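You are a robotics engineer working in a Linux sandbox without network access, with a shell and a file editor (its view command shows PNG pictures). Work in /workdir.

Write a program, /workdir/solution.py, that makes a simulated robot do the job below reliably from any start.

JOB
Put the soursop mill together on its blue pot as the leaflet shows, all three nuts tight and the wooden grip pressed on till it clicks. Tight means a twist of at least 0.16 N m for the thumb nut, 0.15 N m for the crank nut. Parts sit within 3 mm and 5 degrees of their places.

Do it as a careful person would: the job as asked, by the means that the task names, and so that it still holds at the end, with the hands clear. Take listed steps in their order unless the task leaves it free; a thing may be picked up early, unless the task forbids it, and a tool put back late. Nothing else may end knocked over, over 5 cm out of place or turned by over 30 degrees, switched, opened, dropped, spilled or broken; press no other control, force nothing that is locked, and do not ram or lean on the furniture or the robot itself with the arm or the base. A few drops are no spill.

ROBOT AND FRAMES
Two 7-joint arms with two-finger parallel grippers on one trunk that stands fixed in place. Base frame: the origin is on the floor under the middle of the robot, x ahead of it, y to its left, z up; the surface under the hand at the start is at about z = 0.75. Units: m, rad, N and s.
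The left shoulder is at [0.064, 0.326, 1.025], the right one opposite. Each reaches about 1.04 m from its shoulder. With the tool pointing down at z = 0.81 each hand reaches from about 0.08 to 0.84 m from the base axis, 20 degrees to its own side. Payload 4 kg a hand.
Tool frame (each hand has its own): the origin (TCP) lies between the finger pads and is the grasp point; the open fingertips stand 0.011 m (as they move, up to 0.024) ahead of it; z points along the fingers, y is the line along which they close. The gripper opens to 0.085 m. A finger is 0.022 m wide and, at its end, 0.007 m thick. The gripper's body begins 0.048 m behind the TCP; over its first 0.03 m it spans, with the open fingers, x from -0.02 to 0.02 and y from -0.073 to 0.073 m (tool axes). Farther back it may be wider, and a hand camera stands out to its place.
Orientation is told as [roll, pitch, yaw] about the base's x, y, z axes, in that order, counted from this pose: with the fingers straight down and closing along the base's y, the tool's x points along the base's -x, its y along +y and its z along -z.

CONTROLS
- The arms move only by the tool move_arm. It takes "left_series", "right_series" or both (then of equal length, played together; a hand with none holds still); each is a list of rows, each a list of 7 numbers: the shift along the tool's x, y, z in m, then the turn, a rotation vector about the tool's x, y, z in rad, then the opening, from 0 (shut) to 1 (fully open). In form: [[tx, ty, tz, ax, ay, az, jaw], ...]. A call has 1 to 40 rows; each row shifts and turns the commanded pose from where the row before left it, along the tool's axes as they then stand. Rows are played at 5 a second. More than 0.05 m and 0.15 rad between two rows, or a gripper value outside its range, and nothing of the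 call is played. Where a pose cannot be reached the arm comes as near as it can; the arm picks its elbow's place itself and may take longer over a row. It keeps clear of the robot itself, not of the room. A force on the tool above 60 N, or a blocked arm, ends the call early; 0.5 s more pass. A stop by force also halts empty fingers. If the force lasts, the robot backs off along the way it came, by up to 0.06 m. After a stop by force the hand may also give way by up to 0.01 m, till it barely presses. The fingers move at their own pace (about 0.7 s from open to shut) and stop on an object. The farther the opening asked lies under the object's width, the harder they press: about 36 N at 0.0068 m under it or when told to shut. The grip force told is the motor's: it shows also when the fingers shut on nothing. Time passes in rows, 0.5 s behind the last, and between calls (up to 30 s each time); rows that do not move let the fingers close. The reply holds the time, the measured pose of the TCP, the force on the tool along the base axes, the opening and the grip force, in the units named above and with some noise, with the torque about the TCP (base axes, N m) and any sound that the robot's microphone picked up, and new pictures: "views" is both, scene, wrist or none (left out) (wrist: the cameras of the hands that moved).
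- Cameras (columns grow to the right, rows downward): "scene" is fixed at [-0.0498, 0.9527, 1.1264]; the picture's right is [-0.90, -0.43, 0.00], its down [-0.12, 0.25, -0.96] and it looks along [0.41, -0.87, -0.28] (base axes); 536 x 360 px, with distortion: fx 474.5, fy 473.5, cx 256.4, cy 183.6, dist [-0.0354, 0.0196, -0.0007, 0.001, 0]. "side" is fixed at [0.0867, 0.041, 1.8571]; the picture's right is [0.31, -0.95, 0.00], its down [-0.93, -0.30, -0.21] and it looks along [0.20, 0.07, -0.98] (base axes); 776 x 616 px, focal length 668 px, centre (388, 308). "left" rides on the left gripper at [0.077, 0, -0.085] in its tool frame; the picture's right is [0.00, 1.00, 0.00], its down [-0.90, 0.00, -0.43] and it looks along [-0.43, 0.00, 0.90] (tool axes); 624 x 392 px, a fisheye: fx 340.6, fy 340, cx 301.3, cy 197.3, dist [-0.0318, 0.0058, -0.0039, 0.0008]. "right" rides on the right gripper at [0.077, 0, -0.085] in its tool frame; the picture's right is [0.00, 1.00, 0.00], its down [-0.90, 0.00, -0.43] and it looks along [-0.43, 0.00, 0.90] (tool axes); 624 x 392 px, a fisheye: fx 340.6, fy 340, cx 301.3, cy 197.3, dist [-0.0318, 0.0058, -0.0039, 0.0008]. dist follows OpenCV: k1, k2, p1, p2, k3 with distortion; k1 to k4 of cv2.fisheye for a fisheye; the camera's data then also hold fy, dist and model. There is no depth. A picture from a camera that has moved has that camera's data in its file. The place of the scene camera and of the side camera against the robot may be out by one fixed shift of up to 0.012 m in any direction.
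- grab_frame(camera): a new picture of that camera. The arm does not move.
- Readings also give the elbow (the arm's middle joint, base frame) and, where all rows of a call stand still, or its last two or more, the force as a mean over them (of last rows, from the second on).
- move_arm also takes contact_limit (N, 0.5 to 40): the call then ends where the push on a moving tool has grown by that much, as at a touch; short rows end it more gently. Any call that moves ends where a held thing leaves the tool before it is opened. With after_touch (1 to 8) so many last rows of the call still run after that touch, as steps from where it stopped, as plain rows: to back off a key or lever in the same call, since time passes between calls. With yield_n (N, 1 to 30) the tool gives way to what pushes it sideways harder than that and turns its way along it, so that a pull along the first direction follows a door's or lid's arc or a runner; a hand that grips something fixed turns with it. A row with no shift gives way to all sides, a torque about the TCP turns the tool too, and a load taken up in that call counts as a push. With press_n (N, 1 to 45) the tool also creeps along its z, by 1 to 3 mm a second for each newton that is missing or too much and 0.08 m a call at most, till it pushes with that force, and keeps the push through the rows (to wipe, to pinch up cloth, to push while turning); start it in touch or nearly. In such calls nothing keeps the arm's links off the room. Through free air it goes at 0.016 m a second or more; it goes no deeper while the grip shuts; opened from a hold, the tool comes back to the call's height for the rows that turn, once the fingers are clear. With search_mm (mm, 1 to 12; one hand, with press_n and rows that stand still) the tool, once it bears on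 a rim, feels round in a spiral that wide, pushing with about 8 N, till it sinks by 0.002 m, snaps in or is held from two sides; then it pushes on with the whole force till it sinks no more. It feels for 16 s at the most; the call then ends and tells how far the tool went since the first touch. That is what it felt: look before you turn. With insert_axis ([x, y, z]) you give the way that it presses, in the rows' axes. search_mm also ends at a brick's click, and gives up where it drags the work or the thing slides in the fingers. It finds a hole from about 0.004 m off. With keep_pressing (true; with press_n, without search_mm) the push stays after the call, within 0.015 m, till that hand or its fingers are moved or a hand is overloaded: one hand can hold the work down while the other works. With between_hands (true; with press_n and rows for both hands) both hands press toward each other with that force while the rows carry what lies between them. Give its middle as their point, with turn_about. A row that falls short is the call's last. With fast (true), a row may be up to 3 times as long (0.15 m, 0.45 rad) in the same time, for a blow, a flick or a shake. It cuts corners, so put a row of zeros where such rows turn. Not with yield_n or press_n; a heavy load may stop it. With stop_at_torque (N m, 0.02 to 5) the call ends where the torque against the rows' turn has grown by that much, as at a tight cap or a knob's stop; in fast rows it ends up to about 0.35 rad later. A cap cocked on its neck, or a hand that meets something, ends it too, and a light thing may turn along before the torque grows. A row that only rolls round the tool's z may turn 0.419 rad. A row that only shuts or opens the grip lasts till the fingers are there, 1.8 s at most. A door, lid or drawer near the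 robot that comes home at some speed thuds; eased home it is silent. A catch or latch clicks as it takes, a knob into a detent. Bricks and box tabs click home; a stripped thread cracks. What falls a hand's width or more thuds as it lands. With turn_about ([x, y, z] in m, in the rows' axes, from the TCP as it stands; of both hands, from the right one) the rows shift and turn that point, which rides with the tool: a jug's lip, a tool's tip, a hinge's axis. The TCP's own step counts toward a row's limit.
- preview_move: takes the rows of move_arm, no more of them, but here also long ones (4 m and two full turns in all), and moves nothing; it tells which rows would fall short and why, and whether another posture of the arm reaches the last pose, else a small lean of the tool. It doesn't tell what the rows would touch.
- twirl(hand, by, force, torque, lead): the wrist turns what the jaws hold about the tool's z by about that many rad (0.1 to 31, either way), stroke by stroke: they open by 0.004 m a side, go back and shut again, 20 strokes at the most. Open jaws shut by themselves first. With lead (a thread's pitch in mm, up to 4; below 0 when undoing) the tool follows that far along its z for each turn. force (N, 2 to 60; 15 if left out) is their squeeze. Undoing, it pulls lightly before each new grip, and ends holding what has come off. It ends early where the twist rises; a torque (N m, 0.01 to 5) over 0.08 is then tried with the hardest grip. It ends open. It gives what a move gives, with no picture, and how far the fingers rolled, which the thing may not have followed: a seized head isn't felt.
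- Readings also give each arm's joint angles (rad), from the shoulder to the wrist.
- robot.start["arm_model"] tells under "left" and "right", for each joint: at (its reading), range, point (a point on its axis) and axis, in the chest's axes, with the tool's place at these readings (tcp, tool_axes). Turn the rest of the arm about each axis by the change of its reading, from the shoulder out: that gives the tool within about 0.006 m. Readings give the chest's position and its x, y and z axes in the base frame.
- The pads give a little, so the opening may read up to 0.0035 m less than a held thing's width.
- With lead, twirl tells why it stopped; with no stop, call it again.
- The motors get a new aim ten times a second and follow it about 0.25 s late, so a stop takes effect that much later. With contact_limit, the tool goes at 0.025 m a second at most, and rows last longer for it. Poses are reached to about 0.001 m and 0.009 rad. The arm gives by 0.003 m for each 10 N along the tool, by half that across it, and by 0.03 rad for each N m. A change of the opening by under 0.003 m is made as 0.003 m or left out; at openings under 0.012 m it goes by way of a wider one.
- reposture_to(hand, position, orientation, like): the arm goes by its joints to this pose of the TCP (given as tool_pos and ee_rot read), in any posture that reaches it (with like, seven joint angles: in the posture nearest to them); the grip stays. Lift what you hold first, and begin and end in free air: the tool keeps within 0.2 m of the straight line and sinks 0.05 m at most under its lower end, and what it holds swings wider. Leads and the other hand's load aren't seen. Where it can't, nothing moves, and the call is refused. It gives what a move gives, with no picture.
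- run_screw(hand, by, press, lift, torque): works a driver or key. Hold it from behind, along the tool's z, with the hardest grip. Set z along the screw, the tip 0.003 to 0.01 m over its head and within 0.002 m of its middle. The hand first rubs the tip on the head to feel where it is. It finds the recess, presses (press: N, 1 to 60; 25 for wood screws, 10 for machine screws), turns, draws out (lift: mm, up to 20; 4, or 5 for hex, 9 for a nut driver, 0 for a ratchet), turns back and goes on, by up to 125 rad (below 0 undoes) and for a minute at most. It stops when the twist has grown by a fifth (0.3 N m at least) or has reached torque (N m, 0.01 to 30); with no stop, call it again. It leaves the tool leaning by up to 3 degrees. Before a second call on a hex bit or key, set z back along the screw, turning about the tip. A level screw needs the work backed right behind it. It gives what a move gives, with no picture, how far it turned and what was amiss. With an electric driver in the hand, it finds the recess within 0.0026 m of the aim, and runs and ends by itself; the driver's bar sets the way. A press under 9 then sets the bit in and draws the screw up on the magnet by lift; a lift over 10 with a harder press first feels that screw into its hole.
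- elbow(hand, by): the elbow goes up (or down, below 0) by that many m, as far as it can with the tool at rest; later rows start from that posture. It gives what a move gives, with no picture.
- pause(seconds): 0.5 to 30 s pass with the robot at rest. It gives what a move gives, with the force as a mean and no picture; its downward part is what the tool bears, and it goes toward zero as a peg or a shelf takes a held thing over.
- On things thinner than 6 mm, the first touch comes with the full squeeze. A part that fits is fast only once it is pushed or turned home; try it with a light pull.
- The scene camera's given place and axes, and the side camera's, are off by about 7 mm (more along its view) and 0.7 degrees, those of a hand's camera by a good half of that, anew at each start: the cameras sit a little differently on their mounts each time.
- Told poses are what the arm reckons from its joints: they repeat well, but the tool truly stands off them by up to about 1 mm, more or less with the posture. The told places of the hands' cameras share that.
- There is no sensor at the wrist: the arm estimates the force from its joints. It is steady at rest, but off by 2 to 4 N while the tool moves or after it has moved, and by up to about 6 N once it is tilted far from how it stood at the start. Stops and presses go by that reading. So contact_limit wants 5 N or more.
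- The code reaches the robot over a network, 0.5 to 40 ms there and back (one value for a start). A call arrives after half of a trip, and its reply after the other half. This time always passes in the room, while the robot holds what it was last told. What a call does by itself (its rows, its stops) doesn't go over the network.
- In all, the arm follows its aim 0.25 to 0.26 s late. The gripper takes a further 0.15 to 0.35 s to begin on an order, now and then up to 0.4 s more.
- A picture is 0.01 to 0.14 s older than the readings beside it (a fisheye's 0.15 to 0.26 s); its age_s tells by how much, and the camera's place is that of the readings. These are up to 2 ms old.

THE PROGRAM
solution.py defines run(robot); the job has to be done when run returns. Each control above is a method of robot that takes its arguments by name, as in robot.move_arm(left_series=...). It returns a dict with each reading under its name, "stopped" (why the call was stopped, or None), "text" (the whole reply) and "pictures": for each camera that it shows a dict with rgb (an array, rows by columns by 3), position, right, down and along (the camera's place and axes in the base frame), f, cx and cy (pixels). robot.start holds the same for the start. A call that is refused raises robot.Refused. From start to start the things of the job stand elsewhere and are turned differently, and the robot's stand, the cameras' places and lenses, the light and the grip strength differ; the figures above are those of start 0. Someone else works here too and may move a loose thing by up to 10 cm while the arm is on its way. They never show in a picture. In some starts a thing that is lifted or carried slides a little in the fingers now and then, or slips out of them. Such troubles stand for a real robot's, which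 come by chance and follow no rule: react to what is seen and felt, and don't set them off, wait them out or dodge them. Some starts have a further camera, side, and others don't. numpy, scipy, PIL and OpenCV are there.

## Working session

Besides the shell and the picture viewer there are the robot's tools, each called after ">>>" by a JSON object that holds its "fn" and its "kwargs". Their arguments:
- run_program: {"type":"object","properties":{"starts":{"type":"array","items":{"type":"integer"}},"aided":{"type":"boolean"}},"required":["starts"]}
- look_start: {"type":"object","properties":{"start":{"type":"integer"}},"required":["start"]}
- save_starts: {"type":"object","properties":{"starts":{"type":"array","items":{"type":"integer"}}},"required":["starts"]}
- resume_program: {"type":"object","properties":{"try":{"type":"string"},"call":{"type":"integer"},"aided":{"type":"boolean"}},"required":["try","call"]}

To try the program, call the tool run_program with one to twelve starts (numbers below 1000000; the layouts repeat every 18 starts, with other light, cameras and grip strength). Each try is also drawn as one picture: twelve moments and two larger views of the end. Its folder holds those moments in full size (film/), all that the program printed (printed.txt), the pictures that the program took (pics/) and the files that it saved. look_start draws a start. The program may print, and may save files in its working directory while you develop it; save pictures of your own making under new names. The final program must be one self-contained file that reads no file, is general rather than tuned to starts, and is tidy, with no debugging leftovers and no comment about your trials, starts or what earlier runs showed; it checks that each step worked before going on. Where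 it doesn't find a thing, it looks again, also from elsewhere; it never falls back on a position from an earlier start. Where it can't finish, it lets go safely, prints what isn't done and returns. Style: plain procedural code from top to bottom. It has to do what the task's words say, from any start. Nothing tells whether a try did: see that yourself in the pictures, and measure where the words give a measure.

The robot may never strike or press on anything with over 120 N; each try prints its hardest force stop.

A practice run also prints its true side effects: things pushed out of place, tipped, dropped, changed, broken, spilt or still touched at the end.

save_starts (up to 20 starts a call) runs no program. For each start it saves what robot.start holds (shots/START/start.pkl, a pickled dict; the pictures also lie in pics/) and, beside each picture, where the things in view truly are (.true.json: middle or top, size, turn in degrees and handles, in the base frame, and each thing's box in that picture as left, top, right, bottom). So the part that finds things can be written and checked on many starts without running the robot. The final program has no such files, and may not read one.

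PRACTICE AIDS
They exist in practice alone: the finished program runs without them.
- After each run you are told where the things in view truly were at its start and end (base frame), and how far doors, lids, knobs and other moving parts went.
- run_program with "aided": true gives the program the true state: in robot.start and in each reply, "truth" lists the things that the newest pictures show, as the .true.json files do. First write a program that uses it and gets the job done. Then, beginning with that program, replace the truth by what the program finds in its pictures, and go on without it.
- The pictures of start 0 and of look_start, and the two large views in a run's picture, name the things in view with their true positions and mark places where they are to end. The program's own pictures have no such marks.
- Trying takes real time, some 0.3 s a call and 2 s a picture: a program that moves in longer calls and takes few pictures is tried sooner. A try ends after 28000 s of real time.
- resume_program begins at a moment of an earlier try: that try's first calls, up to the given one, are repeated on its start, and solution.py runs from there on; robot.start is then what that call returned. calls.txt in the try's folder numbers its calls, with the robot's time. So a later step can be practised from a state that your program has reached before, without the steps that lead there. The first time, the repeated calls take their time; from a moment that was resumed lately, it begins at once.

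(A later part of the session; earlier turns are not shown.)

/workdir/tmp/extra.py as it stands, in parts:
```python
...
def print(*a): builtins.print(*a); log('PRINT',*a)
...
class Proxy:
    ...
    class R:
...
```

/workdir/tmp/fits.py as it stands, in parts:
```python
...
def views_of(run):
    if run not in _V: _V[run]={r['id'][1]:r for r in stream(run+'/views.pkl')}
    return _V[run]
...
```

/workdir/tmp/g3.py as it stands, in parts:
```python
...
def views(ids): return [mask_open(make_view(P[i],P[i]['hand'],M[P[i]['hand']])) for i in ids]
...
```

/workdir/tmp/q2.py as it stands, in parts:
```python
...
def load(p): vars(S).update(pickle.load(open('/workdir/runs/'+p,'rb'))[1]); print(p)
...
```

```bash
cd /workdir && grep "NUT" runs/040_start98/log.txt | cut -c1-170 | head -24; grep -n "missed the end" -B4 runs/040_start79/log.txt | head -12 | cut -c1-200; python3 - <<'E'
import sys; sys.path.insert(0,'/workdir/tmp')
from fits import *
for c,r in views_of('/workdir/runs/040_start98').items():
    if 560<c<760:
        t=r['truth']; print(c,r['id'][2],' '.join(f"{x['name'][:9]} {(np.array(x['centre'])*1000).round().astype(int).tolist()} y{x['yaw']:.0f} t{x['tilt']}" for x in t if x['name'] in('thumb nut','mill hopper','bridge bar') and x['centre'][2]>0.8))
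E
```

```text
[544 909s] NUT first thumb nut start base -97 [557. 140.] z 886 F [-0.8  0.6  0.8] Fo [-0.2 -0.9 -0.2]
[546 972s] NUT first thumb nut tq 0.1 rolled 859 None N+142 base -96 [556. 141.] z 884 F [-1.1  0.4 -0.2] Fo [-0.1 -0.6 -1.6]
[550 1036s] NUT first thumb nut tq 0.1 rolled 790 None N-147 base -96 [556. 140.] z 881 F [-1.9 -0.2  2.1] Fo [ 0.2  0.7 -0.7]
[554 1091s] NUT first thumb nut tq 0.1 rolled 475 STOP N-1 base -96 [556. 140.] z 880 F [-1.9 -0.1  0.4] Fo [-0.3 -1.2 -1. ]
[558 1106s] NUT first thumb nut tq 0.16 rolled 1 STOP N-5 base -96 [556. 140.] z 880 F [ 0.  -1.9 -0.2] Fo [ 0.9  0.3 -1.1]
[562 1121s] NUT first thumb nut tq 0.22 rolled 2 STOP N-1 base -96 [556. 140.] z 880 F [-2.7 -1.5 -0.1] Fo [1.3 0.6 0.2]
[566 1136s] NUT first thumb nut tq 0.28 rolled 1 STOP N+4 base -96 [556. 140.] z 880 F [-1.7 -2.6 -0.1] Fo [-0.4  1.3 -1. ]
[570 1151s] NUT first thumb nut tq 0.34 rolled 2 STOP N+9 base -96 [556. 140.] z 880 F [-0.9 -1.5  0.7] Fo [ 0.3 -0.1 -0.3]
[574 1166s] NUT first thumb nut tq 0.42 rolled 2 STOP N+13 base -96 [556. 140.] z 880 F [-1.7 -3.2  1.7] Fo [ 0.8  0.5 -0.7]
[578 1182s] NUT first thumb nut tq 0.28 rolled 0 STOP N+13 base -96 [556. 140.] z 880 F [-2.4 -1.   2.2] Fo [ 0.6 -0.4 -0.5]
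[582 1197s] NUT first thumb nut tq 0.28 rolled 0 STOP N+14 base -96 [556. 140.] z 880 F [-3.  -0.7  2. ] Fo [ 1.2  0.8 -2.3]
[695 1376s] NUT second thumb nut start base -96 [556. 140.] z 886 F [ 0.3 -1.5 -1.4] Fo [-1.  -2.   1.5]
[697 1439s] NUT second thumb nut tq 0.1 rolled 859 None N+138 base -96 [556. 140.] z 884 F [ 0.5 -1.1 -2.1] Fo [-0.8 -1.8  1.2]
[701 1500s] NUT second thumb nut tq 0.1 rolled 720 None N+138 base -96 [556. 140.] z 882 F [-0.9 -1.4 -2. ] Fo [-1.1 -3.   1. ]
[705 1566s] NUT second thumb nut tq 0.1 rolled 579 STOP N+10 base -96 [556. 140.] z 880 F [ 0.2  0.1 -1.7] Fo [-2.8 -1.5  1.8]
[709 1581s] NUT second thumb nut tq 0.16 rolled 2 STOP N+11 base -96 [555. 140.] z 880 F [-0.8 -0.8 -0.8] Fo [-0.5 -1.4  0.8]
[713 1597s] NUT second thumb nut tq 0.22 rolled 16 STOP N+33 base -96 [555. 140.] z 880 F [-0.1  0.2 -1.4] Fo [-0.5 -1.6  0.9]
[717 1613s] NUT second thumb nut tq 0.28 rolled 2 STOP N+52 base -96 [555. 139.] z 880 F [-0.4 -0.5 -0.5] Fo [-1.2 -2.   1.4]
[721 1628s] NUT second thumb nut tq 0.34 rolled 1 STOP N+71 base -96 [556. 139.] z 880 F [-1.4 -0.3 -2.1] Fo [-1.9 -2.6  1.2]
[725 1645s] NUT second thumb nut tq 0.42 rolled 16 STOP N+96 base -96 [556. 139.] z 880 F [ 0.4 -0.6 -1.1] Fo [-0.9 -2.7  1.2]
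[729 1660s] NUT second thumb nut tq 0.28 rolled 1 STOP N+100 base -96 [556. 139.] z 880 F [ 0.3 -1.  -1.1] Fo [-2.9 -2.7  1.1]
[733 1675s] NUT second thumb nut tq 0.28 rolled 0 STOP N+102 base -96 [556. 139.] z 880 F [ 0.2 -0.4 -0.5] Fo [-1.4 -1.8  1.5]
[910 1967s] NUT crank nut start base 86 [555. 141.] z 917 F [-0.4 -1.4  1.7] Fo [-2.2  0.8 11.2]
[912 2034s] NUT crank nut tq 0.1 rolled 859 None N+139 base 85 [555. 140.] z 915 F [-1.3 -1.8  2.2] Fo [-1.8  0.7 11.1]
124-[461 781s]   inhand first thumb nut 461 score 0.51 px 0.4 d [-0.3 -0.1  0.2] [-0.  -0.1  0. ]
125-[464 783s] move_arm {'contact_limit': 6} | stopped in row 11 (left hand): the force on the tool changed by as much as was asked; the commanded pose now l | 
126-[464 786s]   lower first thumb nut short 6.1 [634.   51.5] F [-1.4  0.7  2. ]
127-[464 786s] STRADDLE
128:[469 801s] PRINT Trouble: the fingers missed the end of the bar.
--
131-[489 838s]   fit bar [483, 486, 489] [604.1 -33.5 865.8] tilt 0.0@-93 yaw 70.3 d [-0.9  0.3  0.3] m [0.51 0.52 0.63] TRUE-ME [-0.1 -1.5  0.2] tilt 0 yaw -110.0
132-[489 838s]   fit stud [483, 486, 489] [634.4  51.5 871.8] tilt 0.0@22 yaw 70.2 d [-0.   0.2  0.1] m [0.25 0.25 0.31] 
133-[489 838s] onseat first thumb nut score 0.59 off [-0.5 -0.1  5.7] tilt 0.6 yaw 70.1 seat [634.4  51.5 871.8] tilt 0.0@22 yaw 70.2 TRUE-ME [ 0.  -0.4  0.5] tilt 0 yaw -18.0
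134-[489 838s] STRADDLE
135:[494 854s] PRINT Trouble: the fingers missed the end of the bar.
--
562 left mill hopp [556, 140, 841] y-96 t0 bridge ba [556, 141, 869] y83 t0 thumb nut [565, 229, 880] y15 t0
566 left mill hopp [556, 140, 841] y-96 t0 bridge ba [556, 141, 869] y83 t0 thumb nut [565, 229, 880] y10 t0
570 left mill hopp [556, 140, 841] y-96 t0 bridge ba [556, 141, 869] y83 t0 thumb nut [565, 229, 880] y5 t0
574 left mill hopp [556, 140, 841] y-96 t0 bridge ba [556, 141, 869] y83 t0 thumb nut [566, 229, 880] y1 t0
578 left mill hopp [556, 140, 841] y-96 t0 bridge ba [556, 141, 869] y83 t0 thumb nut [566, 229, 880] y1 t0
582 left mill hopp [556, 140, 842] y-96 t0 bridge ba [556, 141, 869] y83 t0 thumb nut [566, 229, 880] y0 t0
600 left mill hopp [556, 140, 841] y-96 t0 bridge ba [556, 141, 869] y83 t0 thumb nut [566, 229, 880] y1 t0
603 left mill hopp [556, 140, 841] y-96 t0 bridge ba [556, 141, 869] y83 t0 thumb nut [566, 229, 880] y1 t0
606 left mill hopp [556, 140, 841] y-96 t0 bridge ba [556, 141, 869] y83 t0 thumb nut [566, 229, 880] y1 t0
609 left mill hopp [556, 140, 841] y-96 t0 bridge ba [556, 141, 869] y83 t0 thumb nut [566, 229, 880] y1 t0
612 left mill hopp [556, 140, 841] y-96 t0 bridge ba [556, 141, 869] y83 t0 thumb nut [566, 229, 880] y1 t0
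615 left mill hopp [556, 140, 841] y-96 t0 bridge ba [556, 141, 869] y83 t0 thumb nut [566, 229, 880] y1 t0
619 left mill hopp [556, 140, 841] y-96 t0 bridge ba [556, 141, 869] y83 t0 thumb nut [566, 229, 880] y1 t0
622 left mill hopp [556, 140, 841] y-96 t0 bridge ba [556, 141, 869] y83 t0 thumb nut [566, 229, 880] y1 t0
625 left mill hopp [556, 140, 841] y-96 t0 bridge ba [556, 141, 869] y83 t0 thumb nut [566, 229, 880] y1 t0
629 left mill hopp [556, 140, 841] y-96 t0 bridge ba [556, 141, 869] y83 t0 thumb nut [566, 229, 880] y1 t0
634 left mill hopp [556, 140, 841] y-96 t0 bridge ba [556, 141, 869] y83 t0 thumb nut [566, 229, 880] y1 t0
640 left mill hopp [556, 140, 841] y-96 t0 bridge ba [556, 141, 869] y83 t0 thumb nut [416, 496, 819] y100 t1 thumb nut [566, 229, 880] y1 t0
651 left mill hopp [556, 140, 841] y-96 t0 bridge ba [556, 141, 869] y83 t0 thumb nut [566, 229, 880] y1 t0
654 left mill hopp [556, 140, 841] y-96 t0 bridge ba [556, 141, 869] y83 t0 thumb nut [566, 229, 880] y1 t0
657 left mill hopp [556, 140, 841] y-96 t0 bridge ba [556, 141, 869] y83 t0 thumb nut [566, 229, 880] y1 t0
661 left mill hopp [556, 140, 841] y-96 t0 bridge ba [556, 141, 869] y83 t0 thumb nut [566, 229, 880] y1 t0
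666 left mill hopp [556, 140, 841] y-96 t0 bridge ba [556, 141, 869] y83 t0 thumb nut [566, 229, 880] y1 t0
675 left mill hopp [556, 140, 841] y-96 t0 bridge ba [556, 141, 869] y83 t0 thumb nut [546, 51, 911] y92 t0 thumb nut [566, 229, 880] y1 t0
695 right mill hopp [556, 140, 841] y-96 t0 bridge ba [556, 141, 869] y84 t0 thumb nut [546, 50, 886] y92 t0 thumb nut [565, 229, 880] y1 t0
697 right mill hopp [556, 140, 841] y-96 t0 bridge ba [556, 141, 869] y84 t0 thumb nut [547, 50, 884] y-46 t0 thumb nut [566, 229, 880] y2 t0
701 right mill hopp [556, 140, 841] y-96 t0 bridge ba [556, 141, 869] y84 t0 thumb nut [546, 50, 882] y-46 t0 thumb nut [566, 229, 880] y2 t0
705 right mill hopp [556, 140, 841] y-96 t0 bridge ba [555, 141, 869] y83 t0 thumb nut [546, 50, 880] y82 t0 thumb nut [565, 229, 880] y4 t0
709 right mill hopp [555, 140, 841] y-96 t0 bridge ba [555, 141, 869] y83 t0 thumb nut [546, 50, 880] y81 t0 thumb nut [565, 229, 880] y5 t0
713 right mill hopp [555, 140, 841] y-96 t0 bridge ba [555, 141, 869] y83 t0 thumb nut [545, 50, 880] y59 t0 thumb nut [565, 229, 880] y6 t0
717 right mill hopp [555, 139, 841] y-96 t0 bridge ba [555, 141, 869] y83 t0 thumb nut [546, 50, 880] y40 t0 thumb nut [565, 229, 880] y7 t0
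721 right mill hopp [556, 139, 841] y-96 t0 bridge ba [555, 140, 869] y83 t0 thumb nut [546, 50, 880] y21 t0 thumb nut [566, 229, 880] y8 t0
725 right mill hopp [556, 139, 841] y-96 t0 bridge ba [555, 140, 869] y83 t0 thumb nut [545, 50, 880] y-4 t0 thumb nut [566, 229, 880] y8 t0
729 right mill hopp [556, 139, 841] y-96 t0 bridge ba [555, 140, 869] y83 t0 thumb nut [545, 50, 880] y-8 t0 thumb nut [566, 229, 880] y8 t0
733 right mill hopp [556, 139, 841] y-96 t0 bridge ba [555, 140, 869] y83 t0 thumb nut [546, 50, 880] y-10 t0 thumb nut [566, 229, 880] y9 t0
749 left mill hopp [556, 139, 841] y-96 t0 bridge ba [555, 141, 869] y83 t0 thumb nut [546, 50, 880] y-10 t0 thumb nut [566, 229, 880] y9 t0
752 left mill hopp [556, 139, 841] y-96 t0 bridge ba [555, 141, 869] y83 t0 thumb nut [546, 50, 880] y-10 t0 thumb nut [566, 229, 880] y9 t0
755 left mill hopp [556, 139, 841] y-96 t0 bridge ba [555, 141, 869] y83 t0 thumb nut [546, 50, 880] y-10 t0 thumb nut [566, 229, 880] y9 t0
```

```bash
cd /workdir; cat > tmp/q8.py <<'E'
import sys; sys.path.insert(0,'/workdir/tmp')
import glob,pickle,re,numpy as np
def stream(f):
    with open(f,'rb') as h:
        while True:
            try: yield pickle.load(h)
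            except EOFError: return
for run in sorted(glob.glob('/workdir/runs/039*')):
    seq={'a':[],'b':[],'c':[]}
    for r in stream(run+'/views.pkl'):
        t=r['truth'] or []; H=[x for x in t if x['name']=='mill hopper']; R=[x for x in t if x['name']=='red paddle rotor']
        for x in t:
            k=None
            if H and x['name']=='thumb nut' and 0.87<x['centre'][2]<0.882: k='ab'[x['centre'][1]<H[0]['centre'][1]]; v=(H[0]['yaw']-x['yaw'])%360
            if R and x['name']=='crank nut' and 0.9<x['centre'][2]<0.96: k='c'; v=(R[0]['yaw']-x['yaw'])%360
            if k and (not seq[k] or abs(seq[k][-1][1]-v)>1): seq[k].append((r['id'][1],v))
    print(run[-2:],' | '.join(k+' '+' '.join(f'{c}:{v:.0f}' for c,v in s) for k,s in seq.items()))
E
python3 tmp/q8.py; python3 tmp/sl2.py 040; python3 tmp/sum.py 040_start83 first;  python3 tmp/sum.py 040_start78 | cut -c1-700 | head -8
```

```text
73 a 531:245 | b 629:290 | c 871:59 927:84
77 a 487:194 | b 622:90 | c 794:15 846:42
78 a  | b  | c 
79 a 483:278 | b 582:331 | c 703:60 759:85
82 a 569:299 | b 635:59 | c 728:90 782:114
83 a 539:100 581:110 | b 694:123 842:136 | c 970:284 1021:309
85 a 566:198 | b 632:73 | c 725:256 782:279
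86 a 546:151 | b 644:141 | c 739:252 796:266
87 a 671:27 | b 734:224 | c 827:314 880:342
88 a 488:208 | b 586:1 | c 745:347 800:10
89 a 486:228 | b 593:264 | c 720:283 776:310
98 a 484:259 | b 582:177 | c 710:300 766:325
040_start72 88 grip move_arm hand [ 516. -118.  828.] d234 -> [ 527. -137.  771.] t85 d255 
040_start78 218 hopper move_arm hand [558.  27. 953.] d79 -> [536.  89. 849.] t13 d14 
040_start78 449 rotor reposture_to hand [ 640. -279.  906.] d394 -> [ 669. -307.  800.] t15 d430 
040_start78 744 bush move_arm hand [630. -69. 793.] d196 -> [630. -71. 755.] t0 d198 
040_start81 91 grip move_arm hand [ 419. -241.  832.] d286 -> [ 489. -209.  771.] t85 d274 
040_start81 443 bush move_arm hand [ 465. -272.  801.] d325 -> [ 465. -270.  763.] t0 d324 
040_start83 185 sieve move_arm hand [382. 291. 939.] d244 -> [383. 294. 768.] t0 d246 
040_start83 525 first thumb nut move_arm hand [431. 364. 870.] d305 -> [374. 447. 766.] t180 d396 
040_start86 131 hopper move_arm hand [546. 202. 878.] d157 -> [551. 274. 799.] t0 d228 OK
040_start86 706 second thumb nut reposture_to hand [534. 221. 974.] d172 -> [524. 138. 880.] t0 d90 OK
040_start89 90 grip move_arm hand [ 587. -379.  848.] d417 -> [ 563. -373.  771.] t84 d416 OK
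040_start89 195 hopper move_arm hand [674. 378. 877.] d344 -> [663. 462. 799.] t0 d427 OK
040_start89 261 hopper move_arm hand [672. 382. 877.] d348 -> [666. 451. 799.] t0 d416 OK
040_start89 594 bar reposture_to hand [ 576. -223.  871.] d267 -> [ 580. -220.  773.] t7 d263 OK
040_start89 870 second thumb nut move_arm hand [496. 412. 807.] d402 -> [658. 124. 880.] t0 d90 OK
040_start83
 492_first_thum: S0.13 R.55 take512 <525 the first thumb nut slipped out of the fingers.> |527 S0.14 STOCK R.57t180 <580 there is no way to take the first thumb nut.> |582 S0.14 R.56t180 <600 there is no way to take the first thumb nut.> |602 S0.14 R.58t180 <620 there is no way to take the first thumb nut.> |622 S0.12 R.57t180 <640 there is no way to take the first thumb nut.> |642 S0.13 R.58t180 <660 there is no way
040_start78
 STOCK R.60t85 take77/L45 down DETOUR True 5.3 R.40t90(e10) R.53t15 take118/L15 down 4.7 R.38t90(e10) <154 there is no way to take the spring.> R.39t90(e10) <165 there is no way to take the spring.> R.40t90(e10) <176 there is no way to take the spring.>
 178_hopper: S0.10 R.55 take198/L27 h0.1/1 <215 the hopper has slid in the fingers.> <218 the hopper slipped out of the fingers.> |220 FINDMILL STOCK take282/L27 down 5.2 <304 the mill was not found.> |306 S0.09 R.55 take325/L27 h0.3/2 0.1 |350 S0.59(0.0,-0.1,t0)
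 360_sieve: S0.25 R.50 take378 0.9 |403 S0.62(0.5,1.2,t0)
 413_rotor: S0.33(0.4,-1.9,t1) R.57t15 take433 <449 the rotor slipped out of the fingers.> |451 S0.32(0.6,-0.3,t1) STOCK R.60t15 take504 -0.8 |528 S0.59(0.3,-0.5,t0)
 538_spring: S0.24 R.39t90(e10) <556 there is no way to take the spring.> |558 S0.20 R.39t90(e10) <576 there is no way to take the spring.> |578 S0.21 R.37t90(e10) <596 there is no way to take the spring.> |598 S0.19 R.38t90(e10) take616/L90 down h0.5/19 -1.4 R.48t90 take648/L45 down DETOUR True REFUSED 5.8 R.54(T180) take682 -0.6@7.8,322.6 |705 S0.61(0.7,0.3,t0)
 715_bush: S0.34(0.9,-0.9,t0) R.59 take734 <744 the bush slipped out of the fingers.> |746 S0.33(1.2,-0.9,t1) STOCK R.61 take801 0.1 |825 S0.59(0.6,-0.2,t0)
 835_bar: S0.27(0.3,-5.7,t0) R.65 take853 <874 DEV DROP bar.> |876 S0.28(0.4,-5.8,t0) STOCK R.35t67(e589)(T0) <931 there is no way to take the bar.> |933 S0.26(0.4,-5.5,t0) R.40t64(e589)(T0) <955 there is no way to take the bar.> |957 S0.27(0.6,-5.5,t1) R.39t69(e598)(T0) <979 there is no way to take the bar.> |981 S0.26(0.4,-5.8,t0) R.39t66(e599)(T0) <1003 there is no way to take the bar.> |1005 S0.26(0.5,-5.6,t0) R.
```

```bash
cd /workdir && wc -l src/* && cat src/j_steps.py
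```

```text
   96 src/a_head.py
  100 src/b_shape.py
   68 src/c_parts.py
   69 src/d_vision.py
   62 src/e_fit.py
  373 src/f_arm.py
   96 src/g_look.py
  335 src/h_find.py
  249 src/i_grasp.py
  431 src/j_steps.py
 1879 total
# ---------------------------------------------------------------- the steps of the leaflet

SNUG, TIGHT = 0.1, 0.28
FASTENED = ("first thumb nut", "second thumb nut", "crank nut", "grip")
THREAD = 0.0055  # how far over its seat a nut comes to rest on the start of its thread


def handy_direction():
    """The way for the bar, the rotor and the crank to point in which the hands reach them best."""
    return azimuth(S.places["pot"][:3, 3] - shoulder("left")) + np.radians(110)


def seat_of(name):
    """The pose at which the part is to sit, going by what is known of the mill."""
    _, parent, offset = SEATS[name]
    yaw = handy_direction() if name in ("hopper", "rotor") else azimuth(S.places[parent][:3, 0])
    return pose(apply(S.places[parent], np.array(offset) * MM), UP * (yaw - 0.09 * (name == "hopper")))


def hand_for(name):
    """The hand on whose side the part is laid out, unless its seat is too far for that one."""
    hand, seat = SEATS[name][0], seat_of(name)[:3, 3]
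    own, others = (np.hypot(*(seat - shoulder(h))[:2]) for h in (hand, other(hand)))
    return other(hand) if "thumb nut" in name and own > max(others, 0.66) else hand


def ways_to_sit(name, seat):
    """(cost, pose)s: the seat, turned in each way that comes to the same. The crank is to point the handy way."""
    count = 2 if name in ("hopper", "rotor", "bar", "crank") else 24
    ways = [spun(seat, angle) for angle in np.arange(count) * 2 * np.pi / count]
    return [(0.0, T) for T in ways if name != "crank" or T[:3, 0] @ heading(handy_direction()) > 0]


def rise_for(name, seat):
    """How high over its seat the part is clear of the mill."""
    points = obstacles(name)
    beneath = np.linalg.norm(points[:, :2] - seat[:2, 3], axis=1) < max(PARTS[name].radius + 0.02, 0.085 * (seat[2, 3] < 0.86))
    return points[beneath, 2].max() - seat[2, 3] + 0.019


def screens(*left_out):
    return [(PARTS[name], S.places[name]) for name in S.mounted if name not in left_out]


def move_mill(change):
    for name in ["pot"] + S.mounted:
        S.places[name] = change @ S.places[name]


def follow_mill(views):
    """Measure where the mill stands now; returns whether the views show it near its known place."""
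    base, sight = ("hopper", "hopper") if S.mounted else ("pot", "rim")
    T = fit(sight, S.places[base], views, [0.005, 0.005, 0.0002, 0.001, 0.001, 0.01], (12, 10, 8, 6, 5, 4, 3, 2, 1.5, 1),
            screens(base))
    if match(sight, T, views, screens(base)) < 0.22:
        return False
    move_mill(T @ inv(S.places[base]))
    if S.mounted:
        base, sight = ("bar", "bar") if "bar" in S.mounted else ("hopper", "ears")
        T = fit(sight, best_spin(sight, S.places[base], views, screens(base)), views, [0.0002] * 5 + [0.03], screens=screens(base))
        change = turned(np.eye(4), UP * turn_of(T @ inv(S.places[base]))[2], S.places["hopper"][:3, 3])
        move_mill(change)
    return True


def clear_pot(hand):
    """Take off a hopper that lies askew on the pot and hides it."""
    S.mounted.clear()
    locate(hand, "hopper")
    rearrange(hand, "hopper")


def find_mill(hand):
    """Look for the mill from high above, after it has been moved."""
    base = "hopper" if S.mounted else "pot"
    old = S.places[base]
    views = look_at(hand, old[:3, 3], [(yaw, 0.3) for yaw in (2.2, np.pi, 4.1)], 0.36)
    if not views:
        raise Trouble("the mill cannot be seen")
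    starts = [T for x in (-0.08, 0, 0.08) for y in (-0.08, 0, 0.08)
              for T in best_shifted(PARTS[base], [shifted(spun(old, a), [x, y, 0]) for a in np.radians(range(-40, 41, 8))],
                                    views, 0.006, 0.042, [0], 1)]
    T = max((fit(base, T, views, [0.01, 0.01, 1e-4, 1e-4, 1e-4, 0.1], (6, 4, 3, 2, 1.5, 1)) for T in starts),
            key=lambda T: match(base, T, views))
    if match(base, T, views) < 0.2:
        if not S.mounted and ("hopper" not in S.places or over_pot(middle_of("hopper"))):
            clear_pot(hand)
        raise Trouble("the mill was not found")
    move_mill(T @ inv(old))


def view_seat(hand, name):
    """Views from three sides of where the part is to sit."""
    for again in range(3):
        point = seat_of(name)[:3, 3]
        views = circle(hand, np.r_[point[:2], max(point[2], 0.845)], 0.2 if point[2] < 0.87 else 0.16)
        if len(views) > 1 and follow_mill(views) and np.linalg.norm(seat_of(name)[:3, 3] - point) < 0.015:
            return views
        find_mill(hand)
    raise Trouble(f"the seat of the {name} was not made out")


def measure_seat(name, views):
    """Fit the very thing that the part is to go onto; returns the seat."""
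    if name == "rotor":
        S.places["sieve"] = fit("sieve", S.places["sieve"], views, [0.002, 0.002, 0.0003, 0.002, 0.002, 0.001],
                                screens=screens("sieve"))
    if name == "crank":
        S.places["rotor"] = fit("rotor", best_spin("rotor", S.places["rotor"], views, screens("rotor"), 88), views,
                                [0.001, 0.001, 0.0003, 0.01, 0.01, 0.05], screens=screens("rotor"))
    if name in ("spring", "bush", "bar", "crank"):
        S.places["rotor"] = fit("shaft", S.places["rotor"], views, [0.001, 0.001, 0.0003, 0.02, 0.02, 0.01],
                                (6, 4, 3, 2, 1.5, 1, 1), screens("rotor"), about=UP * 0.015)
    if name == "bar":
        S.places["hopper"] = fit("ears", S.places["hopper"], views, [0.001, 0.001, 0.0003, 0.001, 0.001, 0.02], screens=screens())
    if name in ("crank nut", "grip"):
        crank = fit("crank", best_spin("crank", S.places["crank"], views, screens("crank"), 180), views,
                    [0.001, 0.001, 0.001, 0.02, 0.05, 0.05], (6, 4, 3, 2, 1.5, 1, 1), screens("crank"), about=(0, 0, 0))
        if match("crank", crank, views, screens("crank")) < 0.22:
            raise Trouble("the crank was not made out")
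        S.places["crank"] = crank
        S.places["rotor"] = spun(S.places["rotor"], wrap(azimuth(crank[:3, 0]) - azimuth(S.places["rotor"][:3, 0]), np.pi))
    if "thumb nut" in name:
        return fit("stud", seat_of(name), views, [0.0015, 0.0015, 0.0002, 0.001, 0.001, 0.001], (8, 6, 4, 3, 2, 1.5, 1, 1))
    return seat_of(name)


def seen_on_seat(name, seat, views):
    """(match, pose) of the part on its seat or, if it has to be driven home, a little over that."""
    slack, hiding = [0.002, 0.002, 0.002, 0.04, 0.08 if name == "crank" else 0.04, 0.03], screens(name)
    starts = [shifted(seat, UP * up) for up in ((0, 0.005, 0.01) if name in FASTENED else (0,))]
    if name in ("hopper", "rotor", "crank", "crank nut"):
        starts = [best_spin(name, T, views, hiding, {"crank": 180, "crank nut": 30}.get(name, 90)) for T in starts]
    found = [fit(name, T, views, slack, (8, 6, 4, 3, 2, 1.5, 1, 1), hiding, about=(0, 0, 0)) for T in starts]
    return max(((match(name, T, views, hiding), T) for T in found), key=lambda x: x[0])


def thread_on(hand, start, goal, allowed_short, lever=None):
    """Lower the held part from start to the goal. Where it catches, lift it a little and try beside that spot."""
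    glide(hand, carrying(hand, start), 0.02)
    short = lower(hand, goal, 0.002 if gap(start, goal) > 0.04 else 0.0012)
    for count in range(1, 16):
        if short < allowed_short:
            return
        aside = heading(2.4 * count) * (0.5 + 0.12 * count) * MM
        twist = UP * (count % 3 - 1) * (count > 3) * 0.0008 / lever if lever else UP * 0
        share = min((short + 0.004) / (start[2, 3] - goal[2, 3]), 1.0)
        over, under = (turned(shifted(T, aside), twist, T[:3, 3])
                       for T in (shifted(goal, share * (start[:3, 3] - goal[:3, 3])), goal))
        move(hand, shifted(S.aim[hand], UP * 0.004))
        glide(hand, carrying(hand, over))
        short = lower(hand, under)
    if short >= allowed_short:
        raise Trouble(f"the {S.held[hand].name} does not go down onto its seat")


def bring(hand, name, seat):
    """Fetch the part and lower it as far as it goes by its own weight."""
    S.mounted = [part for part in S.mounted if part != name]
    rise, ways = rise_for(name, seat), ways_to_sit(name, seat)
    fetch(hand, name, ways, rise + 0.002)
    load = S.held[hand]
    goal = best_goal(hand, name, load.pose, load.width, ways, rise)
    if goal is None:
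        raise Trouble(f"the {name} cannot be brought over its seat")
    go(hand, carrying(hand, shifted(goal, UP * rise)))
    view = look(hand)
    if not inspect(hand, view):
        raise Trouble(f"the {name} has slid in the fingers")
    base, sight = ("hopper", "hopper") if S.mounted else ("pot", "rim")
    if match(sight, S.places[base], [without(view, [(name, view.tool @ load.pose)])], screens(base), 2.5) < 0.2:
        raise Trouble("the mill has been moved")
    start = shifted(goal, UP * {"hopper": 0.03, "sieve": 0.02, "rotor": 0.017, "grip": 0.022}.get(name, 0.014))
    if name in ("spring", "bush", "bar", "crank"):
        start = pose(apply(S.places["rotor"], UP * 0.105), goal[:3, :3])
    if name == "bar":
        midway = pose(apply(S.places["rotor"], UP * 0.077), goal[:3, :3])
        thread_on(hand, start, midway, 0.001)
        start = shifted(goal, UP * 0.0195)
    allowed_short = {"spring": 0.008, "bush": 0.008, "grip": 0.0175}.get(name, 0.003 + THREAD * ("nut" in name))
    thread_on(hand, start, goal, allowed_short, {"bar": STUD, "crank": 0.01}.get(name))
    S.places[name] = tool(hand) @ load.pose if name in FASTENED else goal
    S.mounted.append(name)


def straddle(hand, tips, width, yaws=np.pi + np.radians([0, 45, -45, 90, -90])):
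    """Set the open fingers upright round a thing of this width, with their tips down to a point."""
    prepare(hand, width + 0.014)
    for yaw in yaws:
        goal = down_at(tips + UP * reach_of_tips(width), yaw)
        high = posture(hand, shifted(goal, UP * 0.04))
        if high and follow(hand, high[1], goal) is not None:
            go(hand, shifted(goal, UP * 0.04))
            if move(hand, goal, 0.004, contact_limit=8) and gap(tool(hand), goal) > 0.002:
                raise Trouble(f"the {hand} fingers met something on the mill")
            return
    raise Trouble(f"the {hand} hand cannot reach over the mill")


def askew():
    """The turn that lays the crank along the bar."""
    return wrap(azimuth(S.places["bar"][:3, 0]) - azimuth(S.places["crank"][:3, 0]), np.pi)


def turn_crank(width, height):
    """Lead the crank round by its pin or its grip, which has this width at this height, till it lies along the bar.

    Once the crank is fast, this also sets the rotor upright in its play.
    """
    crank, angle = S.places["crank"], askew()
    park("right")
    straddle("left", apply(crank, [PIN, 0, height]), width, azimuth(crank[:3, 0]) + np.array([np.pi, 0]))
    set_opening("left", 0)
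    start, goal = S.aim["left"], turned(crank, UP * angle, crank[:3, 3])
    poses = [turned(start, UP * a, crank[:3, 3]) for a in np.linspace(0, angle, 4 + int(abs(angle) / 0.06))[1:]]
    if "crank nut" in S.fast:
        goal = pose([*S.places["hopper"][:2, 3], crank[2, 3]], UP * azimuth(goal[:3, 0]))
        poses += between(poses[-1], goal @ inv(crank) @ start, 5)
    play("left", poses)
    for name in {"rotor", "crank", "crank nut", "grip"} & set(S.mounted):
        S.places[name] = goal @ inv(crank) @ S.places[name]
    let_go("left")


def on_paddles(rotor):
    """Poses of the open hand, leaning outwards, at which one fingertip stands on a paddle of the rotor."""
    for radius, angle, lean, side in product((0.034, 0.038), np.radians([40, 50, 60, 70, 220, 230, 240, 250]),
                                             np.radians([25, 28, 31]), (1, -1)):
        height = 0.0036 + 0.0218 * (angle % np.pi + 0.011 / radius) / np.radians(108.7)
        tip = spun(spun(rotor, angle) @ pose([radius, 0, height], (0, lean, 0)), side * np.pi / 2) @ DOWN
        yield tip @ pose([0, -side * (OPEN / 2 + 0.0035), -reach_of_tips(OPEN)])


def hold_rotor(hand):
    """Press a fingertip on a paddle, so that the rotor cannot turn, and leave the other hand room at the crank nut."""
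    rotor = levelled(S.places["rotor"])
    turning = down_at(apply(rotor, UP * (0.0967 + reach_of_tips(GRASPS["crank nut"][0].width))))
    swept = np.vstack([apply(spun(turning, a), hand_points(0.044, 4).reshape(-1, 3)) for a in np.radians(range(0, 360, 10))])
    points, options = np.r_[obstacles("rotor"), apply(rotor, PARTS["shaft"].cloud)], []
    for T in on_paddles(rotor):
        room = min(distance_to_hand(T, OPEN, swept), *(clearance(backed(T, by), OPEN, points) for by in (0, 0.02, 0.04)))
        before = room > 0.002 and posture(hand, backed(T, 0.08))
        if before and follow(hand, before[1], T) is not None:
            options.append((0.003 * before[0] - room, T))
    if not options:
        raise Trouble("the rotor cannot be held")
    T = min(options, key=lambda option: option[0])[1]
    prepare(hand, OPEN)
    go(hand, backed(T, 0.08))
    glide(hand, backed(T, 0.03), 0.015)
    if move(hand, shifted(backed(T, 0.004), UP * 0.003), 0.004, contact_limit=8) and gap(tool(hand), T) > 0.011:
        raise Trouble("the fingers met something in the hopper")
    rest()
    free = reading(hand, "wrist_force")[2]
    move(hand, shifted(T, -UP * 0.007), 0.001, contact_limit=6)
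    for _ in range(9):
        rest()
        if reading(hand, "wrist_force")[2] - free > 11:
            return
        move(hand, shifted(S.aim[hand], -UP * 0.002), 0.001)
        if tool(hand)[2, 3] < T[2, 3] - 0.012:
            break
    raise Trouble("the finger found no hold on the rotor")


def release_rotor(hand):
    """Take the finger off the paddle and out of the hopper."""
    move(hand, shifted(tool(hand), UP * 0.004), 0.002)
    move(hand, backed(S.aim[hand], 0.08), 0.015)
    rest()


def hold_mill(hand):
    """Pinch the end of the bar on the hand's side, with the camera outwards, so that the mill cannot turn."""
    end = apply(S.places["bar"], [STUD if hand == "left" else -STUD, 0, 0.003])
    straddle(hand, end, GRASPS["first thumb nut"][0].width, [azimuth(S.places["bar"][:3, 3] - end)])
    if abs(set_opening(hand, 0) - 0.024) > 0.004:
        raise Trouble("the fingers missed the end of the bar")


def screw_down(hand, name, seat):
    """Run the nut between the fingers down its thread, and tighten it till it has twice stood the full twist."""
    height = tool(hand)[2, 3]
    lowest, stops = height - (S.places[name][2, 3] - seat[2, 3]) - 0.0005, 0
    for _ in range(12):
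        stroke = dict(by=1.0, force=60, torque=TIGHT) if stops else dict(by=15, torque=SNUG)
        reply = note(S.robot.twirl(hand=hand, lead=1.0, **stroke))
        lose_aim(hand)
        S.opening[hand], stopped = width_of(hand), reply["stopped"] or ""
        if "nothing" in stopped:
            S.mounted.remove(name)
            del S.places[name]
            raise Trouble(f"the fingers lost the {name}")
        height = max(height - reply["fingers rolled"] / (2 * np.pi) * MM, lowest)
        glide(hand, down_at([*tool(hand)[:2, 3], height], azimuth(-tool(hand)[:3, 0])))
        stops = stops + 1 if "torque asked for" in stopped else int(bool(stopped))
        if stops == 3:
            return S.fast.append(name)
    raise Trouble(f"the {name} does not come tight")


def tighten(hand, name, seat):
    """Tighten a nut that is held on its thread, or stands on it. One hand turns it, the other holds against that."""
    turner, holder = HANDS[::-1] if name == "second thumb nut" else HANDS
    hold, release = (hold_rotor, release_rotor) if name == "crank nut" else (hold_mill, let_go)
    load = S.held[hand]
    ready = load and hand == turner and np.linalg.norm(load.pose[:2, 3]) < 0.0015 and tilt(load.pose) > np.pi - 0.04
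    if load and not ready:
        let_go(hand)
    S.held[hand] = None
    hold(holder)
    if not ready:
        straddle(turner, apply(S.places[name], UP * 0.005), GRASPS[name][0].width)
    screw_down(turner, name, seat)
    let_go(turner)
    park(turner)
    release(holder)


def press_grip(hand, seat):
    """Press the grip onto its pin, harder and harder until it clicks: in the fingers if it is held, else with their tips."""
    if S.held[hand]:
        goal, limits = carrying(hand, shifted(seat, -UP * 0.012)), (15, 25)
    else:
        park(hand)
        hand, limits = other(hand), (20, 30, 40)
        straddle(hand, apply(S.places["grip"], UP * 0.048), 0)
        set_opening(hand, 0)
        goal = shifted(S.aim[hand], -UP * (S.places["grip"][2, 3] - seat[2, 3] + 0.04))
    S.held[hand] = None
    for limit in limits:
        if not S.clicked:
            move(hand, goal, 0.002, contact_limit=limit)
    if S.clicked or limit == 40:
        S.fast.append("grip")
    let_go(hand)


def advance(name):
    """Look at the part's seat and do what is still lacking there; returns whether nothing was."""
    hand = hand_for(name)
    views = view_seat(hand, name)
    seat = measure_seat(name, views)
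    score, T = seen_on_seat(name, seat, views)
    S.before = score if S.before is None else S.before
    aside, above = np.linalg.norm(T[:2, 3] - seat[:2, 3]), T[2, 3] - seat[2, 3]
    there = score > max(0.25, S.before + 0.1) and aside < 0.003 and tilt(T) < np.radians(12 if name == "crank" else 7)
    if there:
        S.mounted += [name] * (name not in S.mounted)
        level = name in ("hopper", "sieve", "bar")
        S.places[name] = pose([*T[:2, 3], seat[2, 3]], UP * azimuth(T[:3, 0])) if level else T
        if -0.004 < above < 0.0025 and (name in S.fast or name not in FASTENED):
            return True
    S.clicked = False
    if name == "hopper" and S.mounted:
        clear_pot(hand)
        return False
    if name == "crank nut" and abs(askew()) > np.radians(10):
        turn_crank(0.008, 0.018)
        return False
    if not (there and name in FASTENED):
        bring(hand, name, seat)
    if "nut" in name:
        tighten(hand, name, seat)
    elif name == "grip":
        press_grip(hand, seat)
    else:
        let_go(hand)
    return False


def line_up(again):
    """Lay the crank along the bar, as in the leaflet; returns whether it was seen to lie so after that."""
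    S.places["grip"] = measure_seat("grip", view_seat("left", "grip"))
    aside = np.linalg.norm((S.places["crank"] - S.places["hopper"])[:2, 3])
    if again and abs(askew()) < np.radians(3) and aside < 0.0015 + 0.0005 * again:
        return True
    turn_crank(GRASPS["grip"][0].width, 0.025)
    return False


def withdraw():
    """Bring both hands into free air, and set down what they still hold."""
    for hand in HANDS[::-1]:
        rest()
        lose_aim(hand)
        load = S.held[hand]
        if load:
            move(hand, shifted(S.aim[hand], UP * np.clip(0.94 - (tool(hand) @ load.pose)[2, 3], 0, 0.12)), 0.01)
            set_down(hand, free_places(load.name, [hand], levelled(tool(hand) @ load.pose)))
        elif not way_is_clear(hand, [tool(hand)]):
            set_opening(hand, width_of(hand) + 0.01)
            move(hand, backed(S.aim[hand], 0.06), 0.01)
            rest()
            lose_aim(hand)


def lay_down(hand):
    """Lower what the hand still holds onto whatever is beneath it, and let go."""
    move(hand, shifted(S.aim[hand], UP * (TABLE - tool(hand)[2, 3])), 0.004, contact_limit=6)
    let_go(hand)


def attempt(step, *arguments):
    """Do a step, after leaving behind what went wrong in the last; None if it goes wrong itself."""
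    try:
        if S.troubled:
            withdraw()
        S.troubled = False
        return step(*arguments)
    except Trouble as trouble:
        print(f"Trouble: {trouble}.")
        S.troubled = True


def run(robot):
    begin(robot)
    lacking = list(SEATS)
    if any(attempt(look_round) for _ in range(2)):
        for name in ("grip", "spring"):
            any(attempt(stand_up, name) for _ in range(4))
        while lacking and any(attempt(advance, lacking[0]) for _ in range(8)):
            lacking, S.before = lacking[1:], None
    if not lacking and not any(attempt(line_up, again) for again in range(5)):
        lacking.append("crank along the bar")
    for hand in HANDS:
        attempt(park, hand)
        if S.held[hand]:
            S.troubled = False
            attempt(lay_down, hand)
    print(f"Not done: {', '.join(lacking)}." if lacking else "The mill is together.")
```

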